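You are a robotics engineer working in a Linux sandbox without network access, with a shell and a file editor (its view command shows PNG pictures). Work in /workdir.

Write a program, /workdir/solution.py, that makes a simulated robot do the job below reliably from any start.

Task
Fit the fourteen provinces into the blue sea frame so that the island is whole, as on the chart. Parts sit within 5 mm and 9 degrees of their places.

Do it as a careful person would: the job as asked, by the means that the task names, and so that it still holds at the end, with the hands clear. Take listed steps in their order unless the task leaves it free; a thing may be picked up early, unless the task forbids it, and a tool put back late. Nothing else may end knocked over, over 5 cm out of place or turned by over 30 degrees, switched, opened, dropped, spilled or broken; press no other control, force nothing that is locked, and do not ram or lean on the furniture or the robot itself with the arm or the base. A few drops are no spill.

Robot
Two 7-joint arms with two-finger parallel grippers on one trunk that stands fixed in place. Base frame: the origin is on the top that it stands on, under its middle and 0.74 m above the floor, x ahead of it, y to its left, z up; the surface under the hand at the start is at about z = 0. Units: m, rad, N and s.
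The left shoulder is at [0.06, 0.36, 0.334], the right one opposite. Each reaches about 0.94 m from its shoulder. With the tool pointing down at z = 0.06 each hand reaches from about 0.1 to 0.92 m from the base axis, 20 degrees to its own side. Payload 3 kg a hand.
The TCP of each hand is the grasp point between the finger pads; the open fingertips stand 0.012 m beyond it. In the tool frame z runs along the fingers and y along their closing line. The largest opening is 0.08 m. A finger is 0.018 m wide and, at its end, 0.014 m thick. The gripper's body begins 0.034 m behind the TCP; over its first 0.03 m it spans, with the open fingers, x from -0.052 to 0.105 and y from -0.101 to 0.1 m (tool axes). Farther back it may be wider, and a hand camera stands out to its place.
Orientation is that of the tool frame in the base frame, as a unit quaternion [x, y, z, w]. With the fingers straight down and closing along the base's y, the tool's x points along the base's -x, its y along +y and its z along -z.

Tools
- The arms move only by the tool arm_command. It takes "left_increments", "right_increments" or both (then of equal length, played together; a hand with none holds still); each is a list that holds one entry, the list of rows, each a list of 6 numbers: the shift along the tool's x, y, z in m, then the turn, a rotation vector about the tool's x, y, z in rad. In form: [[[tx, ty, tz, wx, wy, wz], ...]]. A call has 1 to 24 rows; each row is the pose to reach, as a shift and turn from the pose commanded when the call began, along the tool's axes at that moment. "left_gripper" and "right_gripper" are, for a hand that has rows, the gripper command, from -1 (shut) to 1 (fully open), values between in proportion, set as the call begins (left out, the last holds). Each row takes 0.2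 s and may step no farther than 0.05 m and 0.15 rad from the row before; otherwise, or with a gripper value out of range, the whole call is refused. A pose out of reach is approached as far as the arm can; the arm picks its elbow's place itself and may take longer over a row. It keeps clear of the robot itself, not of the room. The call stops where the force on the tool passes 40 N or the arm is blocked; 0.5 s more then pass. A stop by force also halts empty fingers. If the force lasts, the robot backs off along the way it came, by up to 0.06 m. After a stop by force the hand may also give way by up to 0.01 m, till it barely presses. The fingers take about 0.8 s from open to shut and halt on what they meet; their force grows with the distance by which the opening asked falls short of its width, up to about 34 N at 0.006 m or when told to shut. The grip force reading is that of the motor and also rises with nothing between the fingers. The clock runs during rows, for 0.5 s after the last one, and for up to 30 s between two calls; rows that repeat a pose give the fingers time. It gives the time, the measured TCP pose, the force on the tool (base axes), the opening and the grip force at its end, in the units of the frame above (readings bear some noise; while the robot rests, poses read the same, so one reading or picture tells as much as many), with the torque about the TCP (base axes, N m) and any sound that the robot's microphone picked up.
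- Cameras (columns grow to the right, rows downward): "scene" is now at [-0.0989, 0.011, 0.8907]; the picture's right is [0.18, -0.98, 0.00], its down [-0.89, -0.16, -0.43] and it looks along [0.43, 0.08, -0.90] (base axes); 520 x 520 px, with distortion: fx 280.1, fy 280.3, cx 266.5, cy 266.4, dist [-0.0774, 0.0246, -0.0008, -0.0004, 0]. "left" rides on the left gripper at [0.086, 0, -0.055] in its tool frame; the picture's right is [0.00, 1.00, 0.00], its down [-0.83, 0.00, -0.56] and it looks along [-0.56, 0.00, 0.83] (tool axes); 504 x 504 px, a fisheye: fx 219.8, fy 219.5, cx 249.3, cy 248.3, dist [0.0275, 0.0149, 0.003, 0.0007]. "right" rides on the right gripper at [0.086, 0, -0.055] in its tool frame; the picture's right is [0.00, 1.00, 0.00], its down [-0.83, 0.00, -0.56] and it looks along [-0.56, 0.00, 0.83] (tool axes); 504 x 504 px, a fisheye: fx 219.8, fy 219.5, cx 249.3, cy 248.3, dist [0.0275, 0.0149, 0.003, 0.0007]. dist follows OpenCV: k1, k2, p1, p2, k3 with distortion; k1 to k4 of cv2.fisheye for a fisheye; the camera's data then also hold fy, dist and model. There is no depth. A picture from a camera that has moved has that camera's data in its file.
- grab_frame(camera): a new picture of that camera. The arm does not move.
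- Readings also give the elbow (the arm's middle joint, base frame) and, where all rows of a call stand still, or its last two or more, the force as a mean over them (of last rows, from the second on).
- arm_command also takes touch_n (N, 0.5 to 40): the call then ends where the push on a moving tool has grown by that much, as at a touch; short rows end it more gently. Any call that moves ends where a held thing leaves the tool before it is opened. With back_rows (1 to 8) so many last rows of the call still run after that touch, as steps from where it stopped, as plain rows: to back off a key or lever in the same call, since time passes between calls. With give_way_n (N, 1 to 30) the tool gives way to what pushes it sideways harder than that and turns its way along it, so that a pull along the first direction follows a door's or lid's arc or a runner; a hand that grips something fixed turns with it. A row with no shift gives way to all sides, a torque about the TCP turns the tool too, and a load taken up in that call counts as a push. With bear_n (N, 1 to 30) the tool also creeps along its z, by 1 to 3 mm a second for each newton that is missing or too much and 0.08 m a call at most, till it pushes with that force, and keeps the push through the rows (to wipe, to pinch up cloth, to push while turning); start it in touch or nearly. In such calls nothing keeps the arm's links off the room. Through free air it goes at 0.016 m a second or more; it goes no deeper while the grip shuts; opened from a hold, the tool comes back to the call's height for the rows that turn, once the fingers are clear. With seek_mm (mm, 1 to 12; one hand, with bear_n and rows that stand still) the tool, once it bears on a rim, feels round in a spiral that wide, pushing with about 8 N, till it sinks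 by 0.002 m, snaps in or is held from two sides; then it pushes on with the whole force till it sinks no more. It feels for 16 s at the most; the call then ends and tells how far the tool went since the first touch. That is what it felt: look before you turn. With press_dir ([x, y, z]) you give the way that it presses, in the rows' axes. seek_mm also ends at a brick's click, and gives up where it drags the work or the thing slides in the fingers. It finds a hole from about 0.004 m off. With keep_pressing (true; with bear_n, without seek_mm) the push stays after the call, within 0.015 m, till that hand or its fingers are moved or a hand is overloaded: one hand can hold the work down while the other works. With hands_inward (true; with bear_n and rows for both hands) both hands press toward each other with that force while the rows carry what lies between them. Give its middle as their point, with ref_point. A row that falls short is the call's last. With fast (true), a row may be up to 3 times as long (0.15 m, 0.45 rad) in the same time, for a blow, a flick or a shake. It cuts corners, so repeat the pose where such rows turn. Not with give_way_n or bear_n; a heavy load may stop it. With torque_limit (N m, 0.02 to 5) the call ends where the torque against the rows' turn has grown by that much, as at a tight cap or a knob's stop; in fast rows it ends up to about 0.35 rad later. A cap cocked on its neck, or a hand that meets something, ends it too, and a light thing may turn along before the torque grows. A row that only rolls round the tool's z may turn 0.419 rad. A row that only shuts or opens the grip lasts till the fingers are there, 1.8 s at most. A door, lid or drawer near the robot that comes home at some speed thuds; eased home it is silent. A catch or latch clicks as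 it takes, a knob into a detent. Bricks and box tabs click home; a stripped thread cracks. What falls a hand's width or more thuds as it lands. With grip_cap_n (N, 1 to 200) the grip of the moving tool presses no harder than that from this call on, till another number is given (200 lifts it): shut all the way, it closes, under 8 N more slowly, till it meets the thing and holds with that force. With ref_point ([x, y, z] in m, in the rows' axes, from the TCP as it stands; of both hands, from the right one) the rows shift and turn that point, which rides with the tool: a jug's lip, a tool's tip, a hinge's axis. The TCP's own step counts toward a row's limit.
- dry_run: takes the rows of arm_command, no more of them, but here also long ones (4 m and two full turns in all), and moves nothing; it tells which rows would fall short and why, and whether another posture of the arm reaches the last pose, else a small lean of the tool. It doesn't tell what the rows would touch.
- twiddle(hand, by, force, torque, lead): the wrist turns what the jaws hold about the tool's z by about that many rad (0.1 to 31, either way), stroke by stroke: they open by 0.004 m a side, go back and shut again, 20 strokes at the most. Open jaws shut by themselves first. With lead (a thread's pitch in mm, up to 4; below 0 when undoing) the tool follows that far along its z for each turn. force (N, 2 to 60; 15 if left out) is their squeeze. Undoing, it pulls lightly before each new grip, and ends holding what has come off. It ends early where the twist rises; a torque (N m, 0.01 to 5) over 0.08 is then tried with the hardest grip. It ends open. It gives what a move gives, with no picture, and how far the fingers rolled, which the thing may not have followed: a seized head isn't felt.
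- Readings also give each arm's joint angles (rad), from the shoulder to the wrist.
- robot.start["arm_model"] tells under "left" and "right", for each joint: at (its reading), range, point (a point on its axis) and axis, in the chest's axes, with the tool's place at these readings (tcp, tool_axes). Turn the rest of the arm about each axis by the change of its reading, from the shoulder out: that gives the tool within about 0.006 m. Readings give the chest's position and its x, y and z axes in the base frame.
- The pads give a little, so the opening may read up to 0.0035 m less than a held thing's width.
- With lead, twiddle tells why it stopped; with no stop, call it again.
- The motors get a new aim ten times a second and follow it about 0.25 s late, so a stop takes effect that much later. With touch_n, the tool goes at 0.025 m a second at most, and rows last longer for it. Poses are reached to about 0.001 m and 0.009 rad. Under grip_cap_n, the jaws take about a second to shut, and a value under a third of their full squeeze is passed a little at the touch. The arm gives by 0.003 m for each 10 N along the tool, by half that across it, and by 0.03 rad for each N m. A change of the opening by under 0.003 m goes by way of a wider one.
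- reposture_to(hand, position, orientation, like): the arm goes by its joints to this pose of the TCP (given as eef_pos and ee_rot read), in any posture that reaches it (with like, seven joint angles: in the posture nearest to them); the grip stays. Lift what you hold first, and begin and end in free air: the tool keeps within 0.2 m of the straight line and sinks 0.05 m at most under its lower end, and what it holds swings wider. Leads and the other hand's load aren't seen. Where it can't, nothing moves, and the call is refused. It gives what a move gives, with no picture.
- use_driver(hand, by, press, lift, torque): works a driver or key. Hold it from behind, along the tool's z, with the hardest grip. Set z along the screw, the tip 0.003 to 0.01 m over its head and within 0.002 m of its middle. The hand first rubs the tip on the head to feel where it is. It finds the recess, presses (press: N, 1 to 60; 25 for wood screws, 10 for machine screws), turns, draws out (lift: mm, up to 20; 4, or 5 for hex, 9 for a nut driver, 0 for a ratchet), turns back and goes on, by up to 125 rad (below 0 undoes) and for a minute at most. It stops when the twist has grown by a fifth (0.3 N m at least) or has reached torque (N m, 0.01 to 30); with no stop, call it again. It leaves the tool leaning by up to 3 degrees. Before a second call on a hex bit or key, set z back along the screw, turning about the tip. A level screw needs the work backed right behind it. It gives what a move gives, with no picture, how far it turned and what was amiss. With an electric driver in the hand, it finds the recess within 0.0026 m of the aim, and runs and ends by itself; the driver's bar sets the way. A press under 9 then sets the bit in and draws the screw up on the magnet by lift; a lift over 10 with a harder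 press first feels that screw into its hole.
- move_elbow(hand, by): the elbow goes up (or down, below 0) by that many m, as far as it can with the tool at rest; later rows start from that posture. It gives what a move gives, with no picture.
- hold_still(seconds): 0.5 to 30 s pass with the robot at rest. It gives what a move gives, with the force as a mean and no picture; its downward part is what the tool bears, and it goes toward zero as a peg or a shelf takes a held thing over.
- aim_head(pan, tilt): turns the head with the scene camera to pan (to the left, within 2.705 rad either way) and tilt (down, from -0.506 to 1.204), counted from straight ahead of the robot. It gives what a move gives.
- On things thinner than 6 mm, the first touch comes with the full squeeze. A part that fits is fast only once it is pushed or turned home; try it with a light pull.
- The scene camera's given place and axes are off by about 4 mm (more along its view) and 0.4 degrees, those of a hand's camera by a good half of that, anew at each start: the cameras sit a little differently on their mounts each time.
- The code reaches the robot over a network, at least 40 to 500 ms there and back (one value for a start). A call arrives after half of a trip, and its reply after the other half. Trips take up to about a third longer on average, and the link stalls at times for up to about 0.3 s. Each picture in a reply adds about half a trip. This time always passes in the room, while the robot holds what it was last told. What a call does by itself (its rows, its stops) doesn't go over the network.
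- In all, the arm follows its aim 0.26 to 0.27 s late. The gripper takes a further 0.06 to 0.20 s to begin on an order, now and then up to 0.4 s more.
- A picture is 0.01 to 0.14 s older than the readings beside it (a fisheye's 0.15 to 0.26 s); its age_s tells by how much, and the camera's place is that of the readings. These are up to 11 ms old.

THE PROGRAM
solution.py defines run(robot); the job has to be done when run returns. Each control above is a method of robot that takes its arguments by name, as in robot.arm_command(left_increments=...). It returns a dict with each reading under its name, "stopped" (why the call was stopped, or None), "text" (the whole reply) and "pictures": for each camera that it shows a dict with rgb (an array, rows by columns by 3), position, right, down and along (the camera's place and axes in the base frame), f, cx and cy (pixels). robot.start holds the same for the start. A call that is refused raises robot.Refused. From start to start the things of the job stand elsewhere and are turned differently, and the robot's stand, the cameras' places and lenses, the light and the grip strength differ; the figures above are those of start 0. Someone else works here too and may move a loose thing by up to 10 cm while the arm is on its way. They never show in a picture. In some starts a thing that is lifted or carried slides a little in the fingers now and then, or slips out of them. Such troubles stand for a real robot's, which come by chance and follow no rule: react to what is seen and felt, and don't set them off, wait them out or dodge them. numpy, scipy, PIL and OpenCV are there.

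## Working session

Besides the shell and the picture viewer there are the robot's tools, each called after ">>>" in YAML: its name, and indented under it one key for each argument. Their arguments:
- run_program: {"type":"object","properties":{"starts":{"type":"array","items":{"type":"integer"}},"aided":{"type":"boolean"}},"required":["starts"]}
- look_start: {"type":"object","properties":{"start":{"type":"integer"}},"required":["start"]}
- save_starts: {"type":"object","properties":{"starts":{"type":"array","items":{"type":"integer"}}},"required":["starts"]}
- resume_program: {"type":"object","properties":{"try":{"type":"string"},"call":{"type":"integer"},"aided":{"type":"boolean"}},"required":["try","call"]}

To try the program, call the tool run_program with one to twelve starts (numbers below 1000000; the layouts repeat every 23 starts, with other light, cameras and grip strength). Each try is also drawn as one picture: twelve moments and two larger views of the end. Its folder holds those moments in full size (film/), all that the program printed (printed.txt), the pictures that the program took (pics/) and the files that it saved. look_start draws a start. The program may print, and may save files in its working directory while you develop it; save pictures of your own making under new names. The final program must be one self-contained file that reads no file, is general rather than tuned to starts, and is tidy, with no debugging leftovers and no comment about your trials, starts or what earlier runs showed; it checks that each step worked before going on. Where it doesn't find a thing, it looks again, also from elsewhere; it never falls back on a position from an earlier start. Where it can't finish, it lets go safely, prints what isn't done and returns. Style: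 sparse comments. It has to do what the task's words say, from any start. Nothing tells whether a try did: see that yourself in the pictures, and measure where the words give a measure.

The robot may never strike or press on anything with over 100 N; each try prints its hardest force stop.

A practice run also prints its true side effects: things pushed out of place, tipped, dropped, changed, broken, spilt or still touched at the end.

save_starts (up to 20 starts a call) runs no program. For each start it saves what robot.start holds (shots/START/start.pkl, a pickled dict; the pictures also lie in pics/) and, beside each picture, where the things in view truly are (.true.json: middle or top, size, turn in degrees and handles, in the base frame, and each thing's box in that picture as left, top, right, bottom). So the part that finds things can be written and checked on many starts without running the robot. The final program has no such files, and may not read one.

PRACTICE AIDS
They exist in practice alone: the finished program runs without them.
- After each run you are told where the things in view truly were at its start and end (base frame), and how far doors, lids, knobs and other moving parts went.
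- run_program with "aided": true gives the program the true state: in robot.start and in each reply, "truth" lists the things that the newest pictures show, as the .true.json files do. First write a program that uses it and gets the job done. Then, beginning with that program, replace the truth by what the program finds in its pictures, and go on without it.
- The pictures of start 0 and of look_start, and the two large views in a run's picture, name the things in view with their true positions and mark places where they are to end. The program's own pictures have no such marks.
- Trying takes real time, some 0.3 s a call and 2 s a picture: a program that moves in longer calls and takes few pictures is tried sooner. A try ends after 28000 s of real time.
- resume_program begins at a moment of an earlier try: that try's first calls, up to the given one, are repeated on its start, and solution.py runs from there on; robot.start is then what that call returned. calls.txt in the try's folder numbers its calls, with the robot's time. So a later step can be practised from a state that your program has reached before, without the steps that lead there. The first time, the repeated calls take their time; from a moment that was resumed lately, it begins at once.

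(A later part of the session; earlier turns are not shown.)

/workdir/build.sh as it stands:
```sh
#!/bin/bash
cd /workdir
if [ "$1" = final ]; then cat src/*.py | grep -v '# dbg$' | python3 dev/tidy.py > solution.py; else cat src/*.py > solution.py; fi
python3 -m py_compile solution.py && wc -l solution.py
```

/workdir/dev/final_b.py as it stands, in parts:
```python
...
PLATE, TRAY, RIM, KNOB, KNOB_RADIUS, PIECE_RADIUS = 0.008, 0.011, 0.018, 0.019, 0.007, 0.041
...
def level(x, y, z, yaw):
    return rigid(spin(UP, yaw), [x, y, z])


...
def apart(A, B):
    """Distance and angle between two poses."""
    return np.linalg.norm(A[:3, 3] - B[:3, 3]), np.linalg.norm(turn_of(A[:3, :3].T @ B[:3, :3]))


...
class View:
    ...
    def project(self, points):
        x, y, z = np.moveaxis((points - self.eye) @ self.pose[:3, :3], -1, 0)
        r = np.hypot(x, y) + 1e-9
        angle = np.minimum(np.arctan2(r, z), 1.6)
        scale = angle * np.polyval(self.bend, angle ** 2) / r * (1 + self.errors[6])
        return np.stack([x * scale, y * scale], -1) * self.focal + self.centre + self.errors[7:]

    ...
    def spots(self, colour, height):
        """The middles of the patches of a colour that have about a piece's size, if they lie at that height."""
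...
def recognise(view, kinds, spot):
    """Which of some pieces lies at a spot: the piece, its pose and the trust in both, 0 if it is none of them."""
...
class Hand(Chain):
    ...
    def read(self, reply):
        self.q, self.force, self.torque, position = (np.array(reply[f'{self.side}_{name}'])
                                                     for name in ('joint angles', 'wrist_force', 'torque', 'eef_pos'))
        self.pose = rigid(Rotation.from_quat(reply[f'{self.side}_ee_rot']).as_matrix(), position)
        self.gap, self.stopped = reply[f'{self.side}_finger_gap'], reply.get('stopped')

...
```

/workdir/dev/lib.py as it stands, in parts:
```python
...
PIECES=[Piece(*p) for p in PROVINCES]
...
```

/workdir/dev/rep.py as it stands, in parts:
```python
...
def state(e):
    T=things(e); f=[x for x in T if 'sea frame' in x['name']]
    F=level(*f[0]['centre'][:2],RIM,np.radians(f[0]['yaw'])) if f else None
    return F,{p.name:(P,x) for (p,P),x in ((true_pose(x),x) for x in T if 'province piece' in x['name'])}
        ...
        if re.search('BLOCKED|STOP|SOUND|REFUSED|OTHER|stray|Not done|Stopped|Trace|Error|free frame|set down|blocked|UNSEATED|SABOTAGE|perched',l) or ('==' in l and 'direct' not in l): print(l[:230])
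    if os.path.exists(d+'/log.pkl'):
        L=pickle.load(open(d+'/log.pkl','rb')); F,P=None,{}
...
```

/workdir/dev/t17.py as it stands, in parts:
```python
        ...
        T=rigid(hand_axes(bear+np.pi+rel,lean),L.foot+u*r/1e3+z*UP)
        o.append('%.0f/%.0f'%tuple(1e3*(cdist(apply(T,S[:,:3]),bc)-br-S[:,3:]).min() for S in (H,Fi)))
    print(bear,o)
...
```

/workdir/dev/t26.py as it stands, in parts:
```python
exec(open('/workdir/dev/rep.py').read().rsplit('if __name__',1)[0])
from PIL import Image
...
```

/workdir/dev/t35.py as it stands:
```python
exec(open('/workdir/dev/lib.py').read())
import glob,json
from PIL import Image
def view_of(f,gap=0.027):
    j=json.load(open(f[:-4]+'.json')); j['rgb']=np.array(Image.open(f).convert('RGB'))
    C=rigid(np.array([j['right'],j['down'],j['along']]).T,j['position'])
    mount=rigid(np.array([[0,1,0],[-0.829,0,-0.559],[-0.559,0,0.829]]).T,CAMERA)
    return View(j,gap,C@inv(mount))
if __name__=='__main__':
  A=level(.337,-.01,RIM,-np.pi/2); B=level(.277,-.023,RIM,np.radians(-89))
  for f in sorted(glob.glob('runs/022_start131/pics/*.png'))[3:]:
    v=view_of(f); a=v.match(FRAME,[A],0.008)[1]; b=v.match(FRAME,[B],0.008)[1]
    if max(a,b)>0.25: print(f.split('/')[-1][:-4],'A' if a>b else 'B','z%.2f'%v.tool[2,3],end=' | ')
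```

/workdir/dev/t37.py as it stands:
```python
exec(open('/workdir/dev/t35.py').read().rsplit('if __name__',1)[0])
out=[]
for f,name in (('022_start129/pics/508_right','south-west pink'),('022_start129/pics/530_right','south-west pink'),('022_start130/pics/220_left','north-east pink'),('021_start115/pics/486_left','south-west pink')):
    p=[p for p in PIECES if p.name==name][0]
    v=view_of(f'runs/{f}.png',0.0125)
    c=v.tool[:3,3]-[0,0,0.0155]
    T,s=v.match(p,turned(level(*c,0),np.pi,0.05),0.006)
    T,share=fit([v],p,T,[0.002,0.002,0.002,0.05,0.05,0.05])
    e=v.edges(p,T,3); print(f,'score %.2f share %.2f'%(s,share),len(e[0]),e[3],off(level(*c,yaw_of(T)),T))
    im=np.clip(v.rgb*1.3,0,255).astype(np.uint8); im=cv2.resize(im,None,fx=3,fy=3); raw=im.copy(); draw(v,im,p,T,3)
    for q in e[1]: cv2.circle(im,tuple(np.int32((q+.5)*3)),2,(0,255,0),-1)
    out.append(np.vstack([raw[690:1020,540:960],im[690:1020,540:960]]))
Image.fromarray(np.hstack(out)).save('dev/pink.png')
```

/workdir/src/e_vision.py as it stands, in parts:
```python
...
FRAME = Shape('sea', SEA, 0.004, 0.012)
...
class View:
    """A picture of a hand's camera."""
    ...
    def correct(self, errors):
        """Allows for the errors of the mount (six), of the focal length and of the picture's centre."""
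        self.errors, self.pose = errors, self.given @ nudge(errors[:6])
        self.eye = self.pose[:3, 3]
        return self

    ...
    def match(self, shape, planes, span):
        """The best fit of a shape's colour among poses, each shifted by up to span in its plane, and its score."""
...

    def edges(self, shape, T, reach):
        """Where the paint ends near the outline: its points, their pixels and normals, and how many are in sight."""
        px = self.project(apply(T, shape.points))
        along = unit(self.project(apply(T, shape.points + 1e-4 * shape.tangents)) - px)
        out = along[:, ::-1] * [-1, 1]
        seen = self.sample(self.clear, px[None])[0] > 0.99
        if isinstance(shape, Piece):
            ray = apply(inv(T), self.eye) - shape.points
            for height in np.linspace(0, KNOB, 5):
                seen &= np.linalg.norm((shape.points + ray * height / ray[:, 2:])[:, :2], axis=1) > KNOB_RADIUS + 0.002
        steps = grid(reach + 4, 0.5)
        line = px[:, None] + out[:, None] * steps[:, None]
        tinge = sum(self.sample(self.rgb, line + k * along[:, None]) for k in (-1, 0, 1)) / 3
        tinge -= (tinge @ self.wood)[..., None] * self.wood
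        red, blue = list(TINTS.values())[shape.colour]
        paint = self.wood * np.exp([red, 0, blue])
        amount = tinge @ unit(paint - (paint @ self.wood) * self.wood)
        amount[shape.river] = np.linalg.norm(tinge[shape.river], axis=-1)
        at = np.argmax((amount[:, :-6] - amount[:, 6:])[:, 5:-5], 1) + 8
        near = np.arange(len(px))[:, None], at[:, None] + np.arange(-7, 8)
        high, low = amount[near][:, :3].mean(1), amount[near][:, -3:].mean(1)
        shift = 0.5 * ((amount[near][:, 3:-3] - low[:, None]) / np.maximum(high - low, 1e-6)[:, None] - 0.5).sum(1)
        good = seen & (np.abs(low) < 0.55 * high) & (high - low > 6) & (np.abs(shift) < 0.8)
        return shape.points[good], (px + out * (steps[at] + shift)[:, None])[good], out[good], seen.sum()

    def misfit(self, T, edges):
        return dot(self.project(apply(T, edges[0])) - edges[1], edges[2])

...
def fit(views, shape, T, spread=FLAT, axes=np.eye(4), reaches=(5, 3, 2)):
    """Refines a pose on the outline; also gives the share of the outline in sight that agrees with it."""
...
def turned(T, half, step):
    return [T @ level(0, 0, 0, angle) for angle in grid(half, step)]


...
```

View /workdir/dev/pink.png

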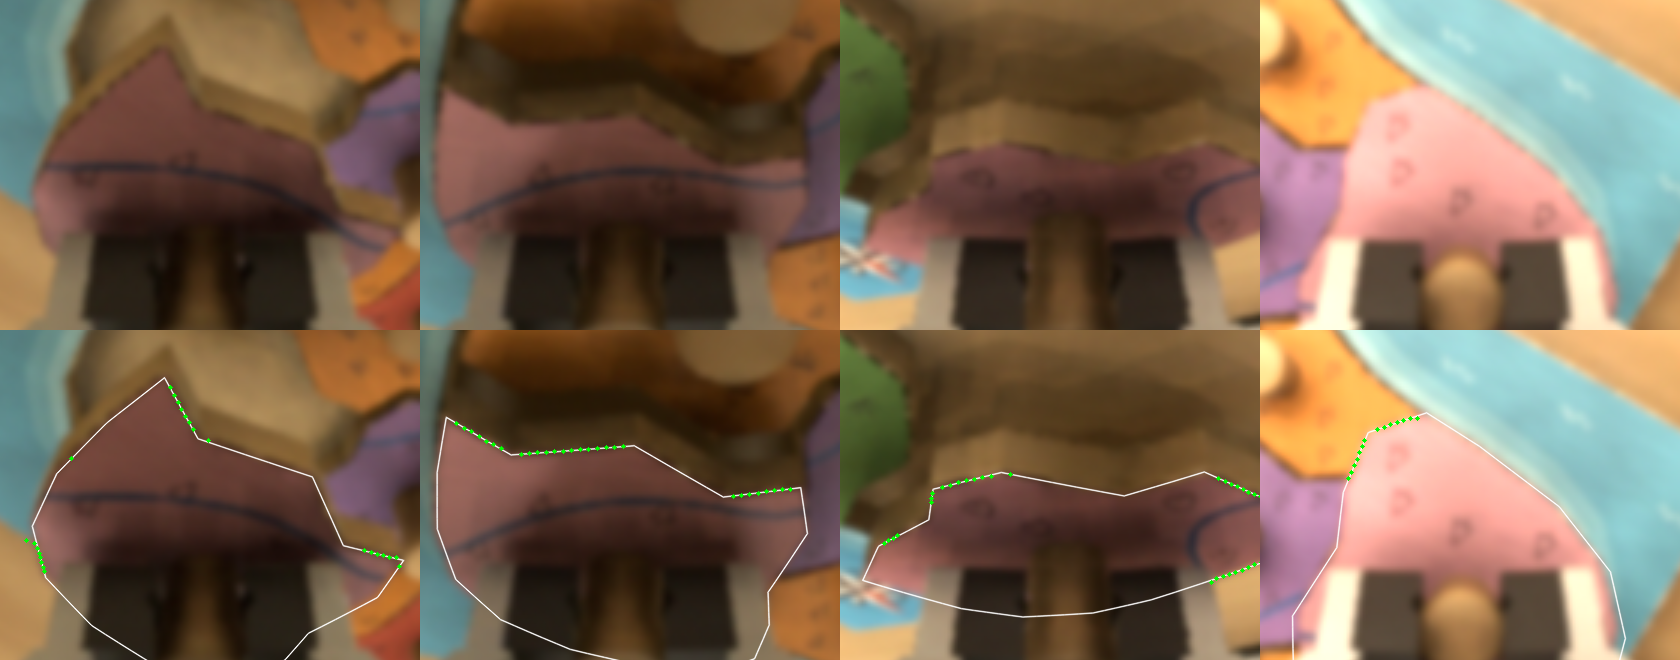

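```bash
cd /workdir; cat > dev/t38.py <<'E'
exec(open('/workdir/dev/t35.py').read().rsplit('if __name__',1)[0])
import inspect,textwrap
src=open('/workdir/src/e_vision.py').read(); a=src.index('    def edges('); b=src.index('    def misfit(')
code=textwrap.dedent(src[a:b]).replace('def edges','def edges2').replace('    return shape.points[good]','    return seen,high,low,shift,good\n    return shape.points[good]'); exec(code)
for f,name in (('022_start129/pics/508_right','south-west pink'),('022_start130/pics/220_left','north-east pink')):
    p=[p for p in PIECES if p.name==name][0]
    v=view_of(f'runs/{f}.png',0.0125)
    T,s=v.match(p,turned(level(*(v.tool[:3,3]-[0,0,0.0155]),0),np.pi,0.05),0.006)
    T,share=fit([v],p,T,[0.002,0.002,0.002,0.05,0.05,0.05])
    seen,high,low,shift,good=edges2(v,p,T,2)
    print(f,v.wood,seen.sum(),'contrast fails',(seen&(high-low<=6)).sum(),'low fails',(seen&(abs(low)>=.55*high)).sum(),'shift',(seen&(abs(shift)>=.8)).sum())
    print(' '.join('%.0f/%.0f'%x for x in zip(high[seen&~good],low[seen&~good])))
E
python3 dev/t38.py; ls dev | tr '\n' ' '; ls runs | tr '\n' ' ' | tail -c 900
```

```text
022_start129/pics/508_right [0.7359 0.5729 0.3609] 78 contrast fails 20 low fails 51 shift 21
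10/-6 10/-7 9/-7 9/-7 10/-6 9/-6 9/-7 9/-6 9/-6 8/-7 9/-6 9/-6 9/-5 9/3 9/6 11/12 13/14 16/16 17/19 15/18 16/22 17/21 18/22 19/26 23/10 19/-19 19/-20 20/-20 19/-19 17/-18 16/-13 6/-5 5/-5 5/1 6/3 5/5 6/5 6/5 6/4 7/7 7/6 8/5 8/-6 10/-7 9/-7 8/-6 8/-6 8/-6 7/-6 7/-5 8/-5 7/-5 7/-5 7/-4
022_start130/pics/220_left [0.7206 0.576  0.386 ] 93 contrast fails 24 low fails 53 shift 24
11/-6 8/-8 8/-9 7/-8 6/-8 6/-9 6/-8 5/-8 4/-9 5/-8 5/-7 6/-7 5/-8 5/-7 6/-7 5/-7 6/-7 7/-7 8/-7 10/-7 11/-6 11/-6 11/-6 11/-6 10/-6 10/-6 9/-7 9/-6 10/-6 13/6 14/14 14/12 15/16 17/16 18/21 19/21 19/23 20/25 20/26 20/26 20/19 20/29 22/25 26/25 14/11 14/17 14/21 14/23 14/23 14/23 14/22 15/21 15/20 15/20
armexp.py cal0.npy chart_mosaic.npy chk.py coast0.npy e1.py e2.py ends.png exp3.py exp4.py exp5.py exp5b.py exp6.py feas.py final_a.py final_b.py frame.pkl frame_mosaic.npy geo.py jig.pkl kin.py lay.py lib.py m0.png m1.png mb.py mb1.py mb2.py mb3.py mb4.py mb5.py mb6.py mb7.py mc0.txt mc1.txt mkmodel.py model.pkl mont.py pieces.pkl pink.png rep.py s115.png sabotage.txt src_before_find t1.py t10.py t11.py t12.py t13.py t14.py t15.py t16.py t17.py t18.py t19.py t2.py t20.py t21.py t22.py t23.py t24.py t25.py t26.py t3.py t30.py t31.py t32.py t33.py t34.py t35.py t36.py t37.py t38.py t4.py t5.py t6.py t7.py t8.py t9.py tidy.py truth.py v1.py v2.py 4 008_start14 009_start0 010_start0 011_start0 012_start0 013_start11 014_start11 014_start17 014_start6 015_start11 015_start17 015_start7 015_start8 016_start1 016_start12 016_start13 016_start15 016_start18 016_start4 016_start7 016_start9 017_start14 017_start2 018_start24 018_start26 018_start28 018_start29 018_start33 018_start34 018_start39 018_start40 018_start42 018_start43 018_start44 018_start45 019_start34 019_start43 019_start5 020_start100 020_start101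 020_start102 020_start103 020_start104 020_start105 020_start106 020_start107 020_start108 020_start109 020_start110 020_start111 021_start112 021_start113 021_start114 021_start115 021_start116 021_start117 021_start118 021_start119 021_start120 021_start121 021_start122 021_start126 022_start123 022_start124 022_start125 022_start127 022_start128 022_start129 022_start130 022_start131 022_start132 022_start133 022_start134 
```

```bash
cd /workdir; cat > dev/t39.py <<'E'
exec(open('/workdir/dev/rep.py').read().rsplit('if __name__',1)[0])
import textwrap,glob,collections
src=open('/workdir/src/e_vision.py').read(); a=src.index('    def edges('); b=src.index('    def misfit(')
old=View.edges
exec(textwrap.dedent(src[a:b]).replace('def edges','def edges2').replace('(np.abs(low) < 0.55 * high)','(np.abs(low + 3) < 0.55 * high + 3)'))
R=collections.defaultdict(list)
for d in sys.argv[1:]:
    for e in pickle.load(open(d+'/log.pkl','rb')):
        k=e['tag'][0]
        if k not in('over','low','hover','placed'): continue
        F,P=state(e)
        if e['tag'][1] not in P: continue
        p=[p for p in PIECES if p.name==e['tag'][1]][0]; T0=P[p.name][0]
        v=View(e['pic'],e['gap'],e['tool']).correct(e['errors']); res=[]
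        if k in('over','low'):
            if e['load'] is None: continue
            T0=e['tool']@e['load']
        for fn in (old,edges2):
            View.edges=fn; res.append(fit([v],p,T0,[0.002,0.002,0,0,0,0.05]))
        dd,da=apart(res[0][0],res[1][0]); kk='held' if k in('over','low') else k
        R[kk,p.name.split()[-1]=='pink'].append((res[0][1],res[1][1],dd*1e3,np.degrees(da),*[apart(r[0],T0)[0]*1e3 for r in res],*[np.degrees(apart(r[0],T0)[1]) for r in res]))
        if k!='hover' and F is not None:
            res=[]
            for fn in (old,edges2):
                View.edges=fn; res.append(fit([v],FRAME,e['frame']))
            dd,da=apart(res[0][0],res[1][0]); R['frame',False].append((res[0][1],res[1][1],dd*1e3,np.degrees(da),0,0,0,0))
for k in sorted(R):
    a=np.array(R[k]); print(k,len(a),'share min/p10/med old',np.percentile(a[:,0],[0,10,50]).round(2),'new',np.percentile(a[:,1],[0,10,50]).round(2),'shift med/p95/max',np.percentile(a[:,2],[50,95,100]).round(2),'turn',np.percentile(a[:,3],[50,95,100]).round(2),'p90 from ref',np.percentile(a[:,4:],90,axis=0).round(2))
E
timeout 560 python3 dev/t39.py runs/018_start* runs/019_start*
```

```text
('frame', False) 634 share min/p10/med old [0.56 0.78 0.88] new [0.56 0.78 0.88] shift med/p95/max [0.   0.01 0.11] turn [0.   0.   0.06] p90 from ref [0. 0. 0. 0.]
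('held', False) 362 share min/p10/med old [0.19 0.63 0.83] new [0.19 0.64 0.85] shift med/p95/max [0.   0.03 0.14] turn [0.   0.04 0.39] p90 from ref [1.25 1.25 0.54 0.54]
('held', True) 62 share min/p10/med old [0.36 0.51 0.71] new [0.49 0.6  0.81] shift med/p95/max [0.   0.09 0.34] turn [0.   0.25 0.61] p90 from ref [1.25 1.25 0.62 0.58]
('hover', False) 240 share min/p10/med old [0.36 0.91 0.98] new [0.35 0.91 0.98] shift med/p95/max [0.   0.   0.01] turn [0.   0.   0.02] p90 from ref [1.19 1.19 0.55 0.55]
('hover', True) 36 share min/p10/med old [0.97 0.98 1.  ] new [0.97 0.98 1.  ] shift med/p95/max [0. 0. 0.] turn [0. 0. 0.] p90 from ref [1.3  1.3  0.66 0.66]
('placed', False) 180 share min/p10/med old [0.2  0.39 0.59] new [0.22 0.39 0.59] shift med/p95/max [0.   0.16 1.33] turn [0.   0.16 0.86] p90 from ref [1.19 1.19 0.63 0.63]
('placed', True) 30 share min/p10/med old [0.25 0.29 0.55] new [0.28 0.35 0.55] shift med/p95/max [0.   0.22 0.26] turn [0.   0.3  0.79] p90 from ref [1.23 1.23 0.75 0.76]
```

```bash
cd /workdir; sed -i 's/(np.abs(low) < 0.55 \* high)/(np.abs(low + 3) < 0.55 * high + 3)/' src/e_vision.py; python3 dev/t37.py | cut -c1-70; ./build.sh final; awk 'length>120' solution.py; diff solution.py dev/final_b.py; cp solution.py dev/final_c.py
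```

```text
022_start129/pics/508_right score 0.46 share 0.64 52 79 [-2.14 0.88 1.
022_start129/pics/530_right score 0.49 share 0.49 43 81 [-1.01 2.52 1.
022_start130/pics/220_left score 0.53 share 0.72 66 93 [-4.49 -2.18 0.
021_start115/pics/486_left score 0.38 share 0.27 17 59 [1.86 -2.52 -2.
1390 solution.py
515c515
<         good = seen & (np.abs(low + 3) < 0.55 * high + 3) & (high - low > 6) & (np.abs(shift) < 0.8)
---
>         good = seen & (np.abs(low) < 0.55 * high) & (high - low > 6) & (np.abs(shift) < 0.8)
unused ['run', '_']
```

>>> run_program:
  starts: [230,346,4620,5777,6906,23008,46011,69014,92015,115017,230019,460021]

```text
start 230: the program ran to its end; ended at 638 s after 492 calls; force stops 0; side effects: none; picture: runs/023_start230/film.png
truly, at the start (base frame, m): blue sea frame middle [0.337, 0.09, 0.009], turned -90.0 degrees; yellow province piece middle [0.228, 0.284, 0.014], turned -177.0 degrees; green province piece middle [0.518, 0.516, 0.014], turned -78.0 degrees; pink province piece middle [0.543, -0.209, 0.014], turned 102.0 degrees; orange province piece middle [0.116, 0.044, 0.014], turned -129.0 degrees; purple province piece middle [0.49, 0.114, 0.014], turned 157.0 degrees; red province piece middle [0.442, 0.288, 0.014], turned -69.0 degrees; teal province piece middle [0.572, 0.387, 0.014], turned -130.0 degrees; yellow province piece middle [0.15, -0.12, 0.014], turned -112.0 degrees; green province piece middle [0.236, -0.263, 0.014], turned -82.0 degrees; pink province piece middle [0.235, 0.429, 0.014], turned -116.0 degrees; orange province piece middle [0.49, 0.198, 0.014], turned 90.0 degrees; red province piece middle [0.112, 0.22, 0.014], turned 35.0 degrees; purple province piece middle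 [0.434, -0.268, 0.014], turned -47.0 degrees; teal province piece middle [0.286, -0.108, 0.014], turned 176.0 degrees; island chart middle [0.641, 0.09, 0.133], turned -90.0 degrees
truly, at the end (base frame, m): blue sea frame middle [0.337, 0.09, 0.009], turned -90.0 degrees; yellow province piece middle [0.397, 0.136, 0.025], turned -91.0 degrees; green province piece middle [0.388, 0.082, 0.025], turned -90.0 degrees; pink province piece middle [0.397, 0.025, 0.025], turned -91.0 degrees; orange province piece middle [0.347, 0.18, 0.025], turned -91.0 degrees; purple province piece middle [0.312, 0.129, 0.025], turned -90.0 degrees; red province piece middle [0.355, 0.127, 0.025], turned -91.0 degrees; teal province piece middle [0.332, 0.078, 0.025], turned -90.0 degrees; yellow province piece middle [0.355, 0.051, 0.025], turned -91.0 degrees; green province piece middle [0.357, -0.005, 0.025], turned -91.0 degrees; pink province piece middle [0.293, 0.182, 0.025], turned -90.0 degrees; orange province piece middle [0.278, 0.123, 0.025], turned -90.0 degrees; red province piece middle [0.28, 0.073, 0.025], turned -89.0 degrees; purple province piece middle [0.303, 0.032, 0.025], turned -91.0 degrees; teal province piece middle [0.302, -0.012, 0.025], turned -91.0 degrees
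The south-west pink province needs another go: it is not in the fingers as it should be.

start 346: the program ran to its end; ended at 653 s after 473 calls; force stops 0; side effects: none; picture: runs/023_start346/film.png
truly, at the start (base frame, m): blue sea frame middle [0.287, 0.24, 0.009], turned -90.0 degrees; yellow province piece middle [0.26, 0.538, 0.014], turned -154.0 degrees; green province piece middle [0.157, 0.472, 0.014], turned -145.0 degrees; pink province piece middle [0.382, 0.012, 0.014], turned -50.0 degrees; orange province piece middle [0.474, -0.122, 0.014], turned -170.0 degrees; purple province piece middle [0.051, 0.513, 0.014], turned 53.0 degrees; red province piece middle [0.241, 0.665, 0.014], turned -177.0 degrees; teal province piece middle [0.546, 0.552, 0.014], turned -37.0 degrees; yellow province piece middle [0.065, 0.186, 0.014], turned -166.0 degrees; green province piece middle [0.113, -0.056, 0.014], turned -45.0 degrees; pink province piece middle [0.386, 0.54, 0.014], turned 137.0 degrees; orange province piece middle [0.405, 0.635, 0.014], turned -9.0 degrees; red province piece middle [0.434, 0.443, 0.014], turned 83.0 degrees; purple province piece middle [0.445, 0.22, 0.014], turned 1.0 degrees; teal province piece middle [0.217, -0.025, 0.014], turned -52.0 degrees; island chart middle [0.591, 0.24, 0.133], turned -90.0 degrees
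truly, at the end (base frame, m): blue sea frame middle [0.287, 0.24, 0.009], turned -90.0 degrees; yellow province piece middle [0.347, 0.285, 0.025], turned -91.0 degrees; green province piece middle [0.338, 0.232, 0.025], turned -90.0 degrees; pink province piece middle [0.347, 0.175, 0.025], turned -91.0 degrees; orange province piece middle [0.298, 0.329, 0.025], turned -92.0 degrees; purple province piece middle [0.262, 0.28, 0.025], turned -90.0 degrees; red province piece middle [0.305, 0.276, 0.025], turned -92.0 degrees; teal province piece middle [0.281, 0.229, 0.025], turned -90.0 degrees; yellow province piece middle [0.306, 0.201, 0.025], turned -90.0 degrees; green province piece middle [0.307, 0.145, 0.025], turned -90.0 degrees; pink province piece middle [0.243, 0.332, 0.025], turned -90.0 degrees; orange province piece middle [0.227, 0.274, 0.025], turned -90.0 degrees; red province piece middle [0.229, 0.225, 0.025], turned -90.0 degrees; purple province piece middle [0.253, 0.183, 0.025], turned -90.0 degrees; teal province piece middle [0.252, 0.138, 0.025], turned -90.0 degrees; round meadow layer middle [0.27, -0.782, 0.006], turned -92.0 degrees
The north-east pink province needs another go: it is not where it was.

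start 4620: the program ran to its end; ended at 670 s after 457 calls; force stops 0; side effects: none; picture: runs/023_start4620/film.png
truly, at the start (base frame, m): blue sea frame middle [0.337, 0.04, 0.009], turned -90.0 degrees; yellow province piece middle [0.339, 0.228, 0.014], turned -178.0 degrees; green province piece middle [0.211, 0.241, 0.014], turned -155.0 degrees; pink province piece middle [0.523, -0.344, 0.014], turned -174.0 degrees; orange province piece middle [0.187, -0.105, 0.014], turned 90.0 degrees; purple province piece middle [0.507, 0.424, 0.014], turned -13.0 degrees; red province piece middle [0.173, 0.099, 0.014], turned -60.0 degrees; teal province piece middle [0.613, 0.337, 0.014], turned 85.0 degrees; yellow province piece middle [0.39, -0.355, 0.014], turned -172.0 degrees; green province piece middle [0.085, -0.136, 0.014], turned -178.0 degrees; pink province piece middle [0.233, 0.462, 0.014], turned 39.0 degrees; orange province piece middle [0.297, 0.353, 0.014], turned -29.0 degrees; red province piece middle [0.351, 0.524, 0.014], turned 93.0 degrees; purple province piece middle [0.382, -0.159, 0.014], turned -103.0 degrees; teal province piece middle [0.265, -0.199, 0.014], turned -55.0 degrees; island chart middle [0.624, -0.02, 0.133], turned -91.0 degrees
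truly, at the end (base frame, m): blue sea frame middle [0.337, 0.04, 0.009], turned -90.0 degrees; yellow province piece middle [0.397, 0.086, 0.025], turned -91.0 degrees; green province piece middle [0.388, 0.032, 0.025], turned -90.0 degrees; pink province piece middle [0.397, -0.025, 0.025], turned -90.0 degrees; orange province piece middle [0.347, 0.129, 0.025], turned -91.0 degrees; purple province piece middle [0.312, 0.08, 0.025], turned -92.0 degrees; red province piece middle [0.355, 0.077, 0.025], turned -91.0 degrees; teal province piece middle [0.331, 0.03, 0.025], turned -89.0 degrees; yellow province piece middle [0.356, 0.001, 0.025], turned -90.0 degrees; green province piece middle [0.356, -0.054, 0.025], turned -90.0 degrees; pink province piece middle [0.293, 0.133, 0.025], turned -90.0 degrees; orange province piece middle [0.277, 0.074, 0.025], turned -91.0 degrees; red province piece middle [0.28, 0.025, 0.025], turned -90.0 degrees; purple province piece middle [0.303, -0.017, 0.025], turned -90.0 degrees; teal province piece middle [0.301, -0.062, 0.025], turned -90.0 degrees

start 5777: the program ran to its end; ended at 753 s after 505 calls; force stops 0; side effects: none; picture: runs/023_start5777/film.png
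truly, at the start (base frame, m): blue sea frame middle [0.337, 0.49, 0.009], turned -90.0 degrees; yellow province piece middle [0.362, 0.793, 0.014], turned 166.0 degrees; green province piece middle [0.259, 0.758, 0.014], turned -87.0 degrees; pink province piece middle [0.486, 0.284, 0.014], turned 74.0 degrees; orange province piece middle [0.207, 0.287, 0.014], turned 124.0 degrees; purple province piece middle [0.479, 0.698, 0.014], turned -36.0 degrees; red province piece middle [0.083, 0.594, 0.014], turned 118.0 degrees; teal province piece middle [0.379, 0.687, 0.014], turned -14.0 degrees; yellow province piece middle [0.401, 0.177, 0.014], turned -121.0 degrees; green province piece middle [0.16, 0.186, 0.014], turned 24.0 degrees; pink province piece middle [0.545, 0.79, 0.014], turned -7.0 degrees; orange province piece middle [0.464, 0.913, 0.014], turned 88.0 degrees; red province piece middle [0.163, 0.761, 0.014], turned 161.0 degrees; purple province piece middle [0.533, 0.158, 0.014], turned 157.0 degrees; teal province piece middle [0.488, 0.449, 0.014], turned -160.0 degrees; lighthouse lantern middle [0.408, -0.036, 0.011], turned 180.0 degrees
truly, at the end (base frame, m): blue sea frame middle [0.337, 0.49, 0.009], turned -90.0 degrees; yellow province piece middle [0.397, 0.535, 0.025], turned -91.0 degrees; green province piece middle [0.388, 0.482, 0.025], turned -90.0 degrees; pink province piece middle [0.397, 0.425, 0.025], turned -91.0 degrees; orange province piece middle [0.348, 0.579, 0.025], turned -91.0 degrees; purple province piece middle [0.313, 0.529, 0.025], turned -91.0 degrees; red province piece middle [0.355, 0.526, 0.025], turned -91.0 degrees; teal province piece middle [0.331, 0.479, 0.025], turned -89.0 degrees;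 yellow province piece middle [0.355, 0.451, 0.025], turned -89.0 degrees; green province piece middle [0.356, 0.396, 0.025], turned -90.0 degrees; pink province piece middle [0.293, 0.583, 0.025], turned -90.0 degrees; orange province piece middle [0.277, 0.523, 0.025], turned -90.0 degrees; red province piece middle [0.28, 0.474, 0.025], turned -90.0 degrees; purple province piece middle [0.303, 0.432, 0.025], turned -90.0 degrees; teal province piece middle [0.302, 0.388, 0.025], turned -90.0 degrees
The southern orange province needs another go: the left arm cannot take it there.

start 6906: the program ran to its end; ended at 603 s after 453 calls; force stops 0; side effects: none; picture: runs/023_start6906/film.png
truly, at the start (base frame, m): blue sea frame middle [0.332, 0.021, 0.009], turned -91.0 degrees; yellow province piece middle [0.372, 0.259, 0.014], turned 180.0 degrees; green province piece middle [0.12, 0.234, 0.014], turned 1.0 degrees; pink province piece middle [0.441, -0.166, 0.014], turned 0.0 degrees; orange province piece middle [0.417, -0.245, 0.014], turned 172.0 degrees; purple province piece middle [0.49, 0.034, 0.014], turned 70.0 degrees; red province piece middle [0.46, 0.498, 0.014], turned -150.0 degrees; teal province piece middle [0.501, 0.352, 0.014], turned 24.0 degrees; yellow province piece middle [0.16, -0.044, 0.014], turned -154.0 degrees; green province piece middle [0.07, -0.223, 0.014], turned 160.0 degrees; pink province piece middle [0.265, 0.513, 0.014], turned 15.0 degrees; orange province piece middle [0.206, 0.229, 0.014], turned 135.0 degrees; red province piece middle [0.471, 0.247, 0.014], turned 15.0 degrees; purple province piece middle [0.558, -0.235, 0.014], turned 7.0 degrees; teal province piece middle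 [0.266, -0.321, 0.014], turned 126.0 degrees; island chart middle [0.641, 0.04, 0.133], turned -90.0 degrees
truly, at the end (base frame, m): blue sea frame middle [0.332, 0.021, 0.009], turned -91.0 degrees; yellow province piece middle [0.392, 0.065, 0.025], turned -92.0 degrees; green province piece middle [0.382, 0.013, 0.025], turned -92.0 degrees; pink province piece middle [0.39, -0.045, 0.025], turned -92.0 degrees; orange province piece middle [0.344, 0.111, 0.025], turned -93.0 degrees; purple province piece middle [0.308, 0.062, 0.025], turned -92.0 degrees; red province piece middle [0.35, 0.058, 0.025], turned -92.0 degrees; teal province piece middle [0.326, 0.011, 0.025], turned -90.0 degrees; yellow province piece middle [0.35, -0.018, 0.025], turned -91.0 degrees; green province piece middle [0.35, -0.073, 0.025], turned -91.0 degrees; pink province piece middle [0.289, 0.115, 0.025], turned -91.0 degrees; orange province piece middle [0.273, 0.057, 0.025], turned -91.0 degrees; red province piece middle [0.274, 0.008, 0.025], turned -90.0 degrees; purple province piece middle [0.297, -0.035, 0.025], turned -91.0 degrees; teal province piece middle [0.295, -0.08, 0.025], turned -92.0 degrees

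start 23008: the program ran to its end; ended at 657 s after 518 calls; force stops 0; side effects: none; picture: runs/023_start23008/film.png
truly, at the start (base frame, m): blue sea frame middle [0.371, -0.045, 0.009], turned -80.0 degrees; yellow province piece middle [0.352, 0.311, 0.014], turned -152.0 degrees; green province piece middle [0.181, 0.009, 0.014], turned -78.0 degrees; pink province piece middle [0.491, -0.379, 0.014], turned 62.0 degrees; orange province piece middle [0.369, -0.411, 0.014], turned 178.0 degrees; purple province piece middle [0.291, 0.412, 0.014], turned 55.0 degrees; red province piece middle [0.543, 0.335, 0.014], turned 15.0 degrees; teal province piece middle [0.431, 0.169, 0.014], turned -96.0 degrees; yellow province piece middle [0.434, -0.284, 0.014], turned -171.0 degrees; green province piece middle [0.144, -0.177, 0.014], turned 43.0 degrees; pink province piece middle [0.677, 0.291, 0.014], turned 86.0 degrees; orange province piece middle [0.445, 0.4, 0.014], turned -155.0 degrees; red province piece middle [0.441, 0.28, 0.014], turned 0.0 degrees; purple province piece middle [0.2, -0.364, 0.014], turned 45.0 degrees; teal province piece middle [0.218, -0.266, 0.014], turned -99.0 degrees; island chart middle [0.612, -0.061, 0.133], turned -90.0 degrees
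truly, at the end (base frame, m): blue sea frame middle [0.371, -0.045, 0.009], turned -80.0 degrees; yellow province piece middle [0.421, 0.011, 0.025], turned -80.0 degrees; green province piece middle [0.422, -0.044, 0.025], turned -80.0 degrees; pink province piece middle [0.441, -0.099, 0.025], turned -80.0 degrees; orange province piece middle [0.365, 0.045, 0.025], turned -80.0 degrees; purple province piece middle [0.34, -0.011, 0.025], turned -80.0 degrees; red province piece middle [0.382, -0.005, 0.025], turned -80.0 degrees; teal province piece middle [0.367, -0.057, 0.025], turned -79.0 degrees; yellow province piece middle [0.395, -0.08, 0.025], turned -79.0 degrees; green province piece middle [0.408, -0.134, 0.025], turned -80.0 degrees; pink province piece middle [0.311, 0.038, 0.025], turned -79.0 degrees; orange province piece middle [0.306, -0.023, 0.025], turned -79.0 degrees; red province piece middle [0.317, -0.071, 0.025], turned -79.0 degrees; purple province piece middle [0.348, -0.108, 0.025], turned -80.0 degrees; teal province piece middle [0.355, -0.152, 0.025], turned -80.0 degrees
The south-west pink province needs another go: it is not where it was.

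start 46011: the program ran to its end; ended at 960 s after 580 calls; force stops 0; side effects: none; picture: runs/023_start46011/film.png
truly, at the start (base frame, m): blue sea frame middle [0.146, 0.194, 0.009], turned -178.0 degrees; yellow province piece middle [0.338, 0.458, 0.014], turned -152.0 degrees; green province piece middle [0.099, 0.471, 0.014], turned 0.0 degrees; pink province piece middle [0.457, -0.024, 0.014], turned 120.0 degrees; orange province piece middle [0.354, -0.1, 0.014], turned -158.0 degrees; purple province piece middle [0.4, 0.657, 0.014], turned -88.0 degrees; red province piece middle [0.583, 0.711, 0.014], turned 146.0 degrees; teal province piece middle [0.219, 0.51, 0.014], turned -3.0 degrees; yellow province piece middle [0.366, 0.098, 0.014], turned -178.0 degrees; green province piece middle [0.25, -0.047, 0.014], turned 172.0 degrees; pink province piece middle [0.477, 0.423, 0.014], turned -106.0 degrees; orange province piece middle [0.086, 0.561, 0.014], turned -118.0 degrees; red province piece middle [0.562, 0.615, 0.014], turned -60.0 degrees; purple province piece middle [0.456, 0.088, 0.014], turned -68.0 degrees; teal province piece middle [0.396, 0.182, 0.014], turned -57.0 degrees; island chart middle [0.651, 0.293, 0.133], turned -90.0 degrees
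truly, at the end (base frame, m): blue sea frame middle [0.16, 0.163, 0.009], turned -180.0 degrees; yellow province piece middle [0.205, 0.104, 0.025], turned 180.0 degrees; green province piece middle [0.153, 0.113, 0.025], turned 180.0 degrees; pink province piece middle [0.095, 0.103, 0.025], turned 179.0 degrees; orange province piece middle [0.249, 0.153, 0.025], turned 180.0 degrees; purple province piece middle [0.199, 0.187, 0.025], turned 180.0 degrees; red province piece middle [0.197, 0.146, 0.025], turned 180.0 degrees; teal province piece middle [0.149, 0.169, 0.025], turned -179.0 degrees; yellow province piece middle [0.121, 0.145, 0.025], turned -179.0 degrees; green province piece middle [0.066, 0.142, 0.025], turned -180.0 degrees; pink province piece middle [0.251, 0.208, 0.025], turned -179.0 degrees; orange province piece middle [0.193, 0.223, 0.025], turned -180.0 degrees; red province piece middle [0.144, 0.221, 0.025], turned -179.0 degrees; purple province piece middle [0.102, 0.197, 0.025], turned -180.0 degrees; teal province piece middle [0.058, 0.197, 0.025], turned 180.0 degrees
The northern green province needs another go: the fingers missed it.
The northern green province needs another go: the left arm has no room.

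start 69014: the program ran to its end; ended at 617 s after 485 calls; force stops 0; side effects: none; picture: runs/023_start69014/film.png
truly, at the start (base frame, m): blue sea frame middle [0.335, -0.018, 0.009], turned -90.0 degrees; yellow province piece middle [0.308, 0.314, 0.014], turned 179.0 degrees; green province piece middle [0.438, 0.422, 0.014], turned 169.0 degrees; pink province piece middle [0.53, -0.336, 0.014], turned 80.0 degrees; orange province piece middle [0.245, -0.223, 0.014], turned 154.0 degrees; purple province piece middle [0.249, 0.239, 0.014], turned 7.0 degrees; red province piece middle [0.313, 0.384, 0.014], turned 173.0 degrees; teal province piece middle [0.597, 0.31, 0.014], turned -110.0 degrees; yellow province piece middle [0.366, -0.251, 0.014], turned -73.0 degrees; green province piece middle [0.102, -0.141, 0.014], turned -56.0 degrees; pink province piece middle [0.489, 0.279, 0.014], turned 115.0 degrees; orange province piece middle [0.149, 0.065, 0.014], turned -79.0 degrees; red province piece middle [0.44, 0.179, 0.014], turned -104.0 degrees; purple province piece middle [0.457, -0.228, 0.014], turned 87.0 degrees; teal province piece middle [0.441, -0.434, 0.014], turned -25.0 degrees; island chart middle [0.652, -0.013, 0.133], turned -90.0 degrees
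truly, at the end (base frame, m): blue sea frame middle [0.335, -0.018, 0.009], turned -90.0 degrees; yellow province piece middle [0.394, 0.028, 0.025], turned -90.0 degrees; green province piece middle [0.386, -0.025, 0.025], turned -90.0 degrees; pink province piece middle [0.395, -0.083, 0.025], turned -91.0 degrees; orange province piece middle [0.344, 0.072, 0.025], turned -90.0 degrees; purple province piece middle [0.31, 0.021, 0.025], turned -91.0 degrees; red province piece middle [0.352, 0.02, 0.025], turned -90.0 degrees; teal province piece middle [0.329, -0.029, 0.025], turned -89.0 degrees; yellow province piece middle [0.353, -0.056, 0.025], turned -89.0 degrees; green province piece middle [0.356, -0.112, 0.025], turned -89.0 degrees; pink province piece middle [0.29, 0.074, 0.025], turned -89.0 degrees; orange province piece middle [0.275, 0.014, 0.025], turned -90.0 degrees; red province piece middle [0.278, -0.035, 0.025], turned -90.0 degrees; purple province piece middle [0.302, -0.076, 0.025], turned -90.0 degrees; teal province piece middle [0.301, -0.12, 0.025], turned -90.0 degrees

start 92015: the program ran to its end; ended at 1096 s after 736 calls; force stops 0; side effects: none; picture: runs/023_start92015/film.png
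truly, at the start (base frame, m): blue sea frame middle [0.287, -0.06, 0.009], turned -90.0 degrees; yellow province piece middle [0.303, 0.258, 0.014], turned -170.0 degrees; green province piece middle [0.145, 0.237, 0.014], turned 35.0 degrees; pink province piece middle [0.27, -0.351, 0.014], turned 179.0 degrees; orange province piece middle [0.125, -0.02, 0.014], turned -12.0 degrees; purple province piece middle [0.328, 0.341, 0.014], turned 12.0 degrees; red province piece middle [0.413, 0.257, 0.014], turned 108.0 degrees; teal province piece middle [0.25, 0.141, 0.014], turned 10.0 degrees; yellow province piece middle [0.425, -0.417, 0.014], turned -101.0 degrees; green province piece middle [0.158, -0.27, 0.014], turned -82.0 degrees; pink province piece middle [0.577, 0.207, 0.014], turned -5.0 degrees; orange province piece middle [0.356, 0.137, 0.014], turned -15.0 degrees; red province piece middle [0.447, -0.09, 0.014], turned 15.0 degrees; purple province piece middle [0.435, -0.267, 0.014], turned -151.0 degrees; teal province piece middle [0.332, -0.273, 0.014], turned 78.0 degrees; island chart middle [0.597, -0.091, 0.133], turned -91.0 degrees
truly, at the end (base frame, m): blue sea frame middle [0.287, -0.06, 0.009], turned -90.0 degrees; yellow province piece middle [0.347, -0.015, 0.025], turned -91.0 degrees; green province piece middle [0.338, -0.068, 0.025], turned -90.0 degrees; pink province piece middle [0.347, -0.125, 0.025], turned -91.0 degrees; orange province piece middle [0.298, 0.03, 0.025], turned -91.0 degrees; purple province piece middle [0.306, 0.413, 0.014], turned -70.0 degrees; red province piece middle [0.305, -0.023, 0.025], turned -92.0 degrees; teal province piece middle [0.281, -0.071, 0.025], turned -90.0 degrees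; yellow province piece middle [0.305, -0.099, 0.025], turned -89.0 degrees; green province piece middle [0.307, -0.154, 0.025], turned -90.0 degrees; pink province piece middle [0.243, 0.033, 0.025], turned -90.0 degrees; orange province piece middle [0.228, -0.027, 0.025], turned -90.0 degrees; red province piece middle [0.23, -0.077, 0.025], turned -89.0 degrees; purple province piece middle [0.254, -0.118, 0.025], turned -90.0 degrees; teal province piece middle [0.252, -0.162, 0.025], turned -90.0 degrees; round sand layer middle [0.194, -0.646, 0.006], turned -86.0 degrees
The eastern green province needs another go: the left arm cannot get there: it found no way there; nothing moved.
The north-east pink province needs another go: it is not where it was.
The northern green province needs another go: the right arm cannot get there: it found no way there; nothing moved.
The western purple province needs another go: it stayed behind.
Not done: the western purple province is not in its place.

start 115017: the program ran to its end; ended at 658 s after 509 calls; force stops 0; side effects: none; picture: runs/023_start115017/film.png
truly, at the start (base frame, m): blue sea frame middle [0.255, -0.021, 0.009], turned -171.0 degrees; yellow province piece middle [0.375, 0.287, 0.014], turned -149.0 degrees; green province piece middle [0.259, 0.187, 0.014], turned -64.0 degrees; pink province piece middle [0.558, -0.32, 0.014], turned 115.0 degrees; orange province piece middle [0.226, -0.246, 0.014], turned -2.0 degrees; purple province piece middle [0.471, 0.139, 0.014], turned -91.0 degrees; red province piece middle [0.395, 0.435, 0.014], turned 78.0 degrees; teal province piece middle [0.47, -0.084, 0.014], turned -2.0 degrees; yellow province piece middle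 [0.309, -0.311, 0.014], turned -173.0 degrees; green province piece middle [0.036, -0.186, 0.014], turned 15.0 degrees; pink province piece middle [0.578, 0.292, 0.014], turned 91.0 degrees; orange province piece middle [0.059, 0.239, 0.014], turned 78.0 degrees; red province piece middle [0.473, 0.269, 0.014], turned -52.0 degrees; purple province piece middle [0.444, -0.263, 0.014], turned 19.0 degrees; teal province piece middle [0.319, -0.196, 0.014], turned -68.0 degrees; island chart middle [0.632, 0.0, 0.133], turned -92.0 degrees
truly, at the end (base frame, m): blue sea frame middle [0.255, -0.021, 0.009], turned -171.0 degrees; yellow province piece middle [0.309, -0.073, 0.025], turned -172.0 degrees; green province piece middle [0.255, -0.072, 0.025], turned -172.0 degrees; pink province piece middle [0.2, -0.09, 0.025], turned -172.0 degrees; orange province piece middle [0.345, -0.017, 0.025], turned -171.0 degrees; purple province piece middle [0.291, 0.009, 0.025], turned -171.0 degrees; red province piece middle [0.294, -0.033, 0.025], turned -172.0 degrees; teal province piece middle [0.244, -0.017, 0.025], turned -170.0 degrees; yellow province piece middle [0.22, -0.045, 0.025], turned -171.0 degrees; green province piece middle [0.165, -0.055, 0.025], turned -171.0 degrees; pink province piece middle [0.339, 0.037, 0.025], turned -171.0 degrees; orange province piece middle [0.279, 0.043, 0.025], turned -171.0 degrees; red province piece middle [0.23, 0.033, 0.025], turned -170.0 degrees; purple province piece middle [0.193, 0.003, 0.025], turned -171.0 degrees; teal province piece middle [0.149, -0.003, 0.025], turned -171.0 degrees
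The south-west pink province needs another go: the fingers missed it.
The south-west pink province needs another go: it is not where it was.

start 230019: the program ran to its end; ended at 871 s after 529 calls; force stops 0; side effects: none; picture: runs/023_start230019/film.png
truly, at the start (base frame, m): blue sea frame middle [0.336, 0.41, 0.009], turned -170.0 degrees; yellow province piece middle [0.35, 0.64, 0.014], turned -165.0 degrees; green province piece middle [0.246, 0.587, 0.014], turned -74.0 degrees; pink province piece middle [0.503, 0.078, 0.014], turned -17.0 degrees; orange province piece middle [0.194, 0.177, 0.014], turned 91.0 degrees; purple province piece middle [0.495, 0.726, 0.014], turned -138.0 degrees; red province piece middle [0.123, 0.684, 0.014], turned -92.0 degrees; teal province piece middle [0.411, 0.817, 0.014], turned 82.0 degrees; yellow province piece middle [0.401, 0.071, 0.014], turned 128.0 degrees; green province piece middle [0.266, 0.047, 0.014], turned -164.0 degrees; pink province piece middle [0.599, 0.708, 0.014], turned -63.0 degrees; orange province piece middle [0.342, 0.721, 0.014], turned 4.0 degrees; red province piece middle [0.436, 0.63, 0.014], turned 26.0 degrees; purple province piece middle [0.49, 0.205, 0.014], turned 63.0 degrees; teal province piece middle [0.328, 0.208, 0.014], turned 43.0 degrees; lighthouse lantern middle [0.408, -0.136, 0.011], turned 180.0 degrees
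truly, at the end (base frame, m): blue sea frame middle [0.336, 0.41, 0.009], turned -170.0 degrees; yellow province piece middle [0.391, 0.36, 0.025], turned -170.0 degrees; green province piece middle [0.337, 0.359, 0.025], turned -170.0 degrees; pink province piece middle [0.282, 0.339, 0.025], turned -170.0 degrees; orange province piece middle [0.426, 0.416, 0.025], turned -170.0 degrees; purple province piece middle [0.371, 0.442, 0.025], turned -171.0 degrees; red province piece middle [0.375, 0.399, 0.025], turned -170.0 degrees; teal province piece middle [0.324, 0.414, 0.025], turned -169.0 degrees; yellow province piece middle [0.301, 0.384, 0.025], turned -169.0 degrees; green province piece middle [0.246, 0.373, 0.025], turned -170.0 degrees; pink province piece middle [0.419, 0.47, 0.025], turned -169.0 degrees; orange province piece middle [0.358, 0.475, 0.025], turned -169.0 degrees; red province piece middle [0.31, 0.464, 0.025], turned -169.0 degrees; purple province piece middle [0.273, 0.433, 0.025], turned -170.0 degrees; teal province piece middle [0.229, 0.426, 0.025], turned -169.0 degrees
The southern red province needs another go: the left arm has no room.
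The southern red province needs another go: the left arm cannot take it there.
The north-east pink province needs another go: the right arm did not arrive: stopped (right hand): the held thing left the tool; the commanded pose is now the measured one.

start 460021: the program ran to its end; ended at 528 s after 440 calls; force stops 0; side effects: none; picture: runs/023_start460021/film.png
truly, at the start (base frame, m): blue sea frame middle [0.366, 0.364, 0.009], turned -90.0 degrees; yellow province piece middle [0.22, 0.554, 0.014], turned 178.0 degrees; green province piece middle [0.189, 0.457, 0.014], turned -56.0 degrees; pink province piece middle [0.34, -0.004, 0.014], turned -135.0 degrees; orange province piece middle [0.183, 0.175, 0.014], turned -115.0 degrees; purple province piece middle [0.376, 0.589, 0.014], turned -26.0 degrees; red province piece middle [0.061, 0.675, 0.014], turned 27.0 degrees; teal province piece middle [0.437, 0.83, 0.014], turned -104.0 degrees; yellow province piece middle [0.35, 0.129, 0.014], turned -134.0 degrees; green province piece middle [0.149, 0.054, 0.014], turned -170.0 degrees; pink province piece middle [0.469, 0.561, 0.014], turned 92.0 degrees; orange province piece middle [0.22, 0.661, 0.014], turned -27.0 degrees; red province piece middle [0.1, 0.772, 0.014], turned -25.0 degrees; purple province piece middle [0.459, 0.156, 0.014], turned 161.0 degrees; teal province piece middle [0.203, 0.353, 0.014], turned -6.0 degrees; island chart middle [0.641, 0.325, 0.133], turned -92.0 degrees
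truly, at the end (base frame, m): blue sea frame middle [0.366, 0.364, 0.009], turned -90.0 degrees; yellow province piece middle [0.425, 0.41, 0.025], turned -91.0 degrees; green province piece middle [0.416, 0.356, 0.025], turned -90.0 degrees; pink province piece middle [0.425, 0.299, 0.025], turned -90.0 degrees; orange province piece middle [0.376, 0.454, 0.025], turned -91.0 degrees; purple province piece middle [0.341, 0.404, 0.025], turned -91.0 degrees; red province piece middle [0.383, 0.401, 0.025], turned -91.0 degrees; teal province piece middle [0.36, 0.354, 0.025], turned -89.0 degrees; yellow province piece middle [0.384, 0.325, 0.025], turned -90.0 degrees; green province piece middle [0.386, 0.27, 0.025], turned -90.0 degrees; pink province piece middle [0.322, 0.456, 0.025], turned -90.0 degrees; orange province piece middle [0.306, 0.398, 0.025], turned -90.0 degrees; red province piece middle [0.308, 0.348, 0.025], turned -90.0 degrees; purple province piece middle [0.332, 0.306, 0.025], turned -90.0 degrees; teal province piece middle [0.331, 0.262, 0.025], turned -89.0 degrees
```

```bash
cd /workdir; cat > dev/t40.py <<'E'
exec(open('/workdir/dev/t35.py').read().rsplit('if __name__',1)[0])
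p=[p for p in PIECES if p.name=='western purple'][0]; kinds=[q for q in PIECES if q.colour==p.colour]
ims=[]
for f in sorted(glob.glob('runs/023_start92015/pics/*.png'),key=lambda f:int(f.split('/')[-1].split('_')[0]))[3:]:
    n=int(f.split('/')[-1].split('_')[0])
    if n<380: continue
    v=view_of(f); spot=np.array([.306,.413,.008])
    if np.linalg.norm(v.eye[:2]-spot[:2])>0.2: continue
    px=v.project(spot[None])[0].astype(int)
    r=recognise(v,kinds,spot)
    T,s=v.match(p,turned(level(*spot,0),np.pi,0.12),0.012); T,sh=fit([v],p,T)
    print(n,v.eye.round(2),px,r[0].name,'%.2f'%r[2],'score %.2f share %.2f'%(s,sh),len(v.spots(p.colour,PLATE)))
    im=Image.open(f).convert('RGB').crop((px[0]-70,px[1]-70,px[0]+70,px[1]+70)).resize((280,280),Image.BICUBIC); ims.append(np.array(im)); cv2.putText(ims[-1],str(n),(3,15),0,0.5,(255,255,255))
Image.fromarray(np.hstack(ims[:5])).save('dev/lost.png')
E
python3 dev/t40.py
```

```text
420 [0.39 0.37 0.14] [145 263] eastern purple 0.00 score -0.00 share 0.00 1
431 [0.29 0.38 0.2 ] [289 154] eastern purple 0.00 score -0.00 share 0.07 0
434 [0.34 0.39 0.2 ] [196 163] eastern purple 0.00 score -0.00 share 0.00 0
449 [0.27 0.3  0.4 ] [314 157] eastern purple 0.00 score -0.00 share 0.11 1
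452 [0.27 0.47 0.4 ] [211 171] eastern purple 0.00 score -0.00 share 0.06 0
597 [0.28 0.36 0.2 ] [314 177] eastern purple 0.00 score -0.00 share 0.08 0
605 [0.34 0.39 0.2 ] [196 162] eastern purple 0.00 score -0.00 share 0.00 0
620 [0.27 0.3  0.4 ] [314 158] eastern purple 0.00 score -0.00 share 0.20 1
623 [0.27 0.47 0.4 ] [212 171] eastern purple 0.00 score -0.00 share 0.07 0
697 [0.28 0.34 0.2 ] [327 206] eastern purple 0.00 score -0.00 share 0.08 0
707 [0.34 0.39 0.2 ] [196 163] eastern purple 0.00 score -0.00 share 0.00 0
722 [0.27 0.3  0.4 ] [313 157] eastern purple 0.00 score -0.00 share 0.14 1
725 [0.27 0.47 0.4 ] [211 171] eastern purple 0.00 score -0.00 share 0.06 0
```

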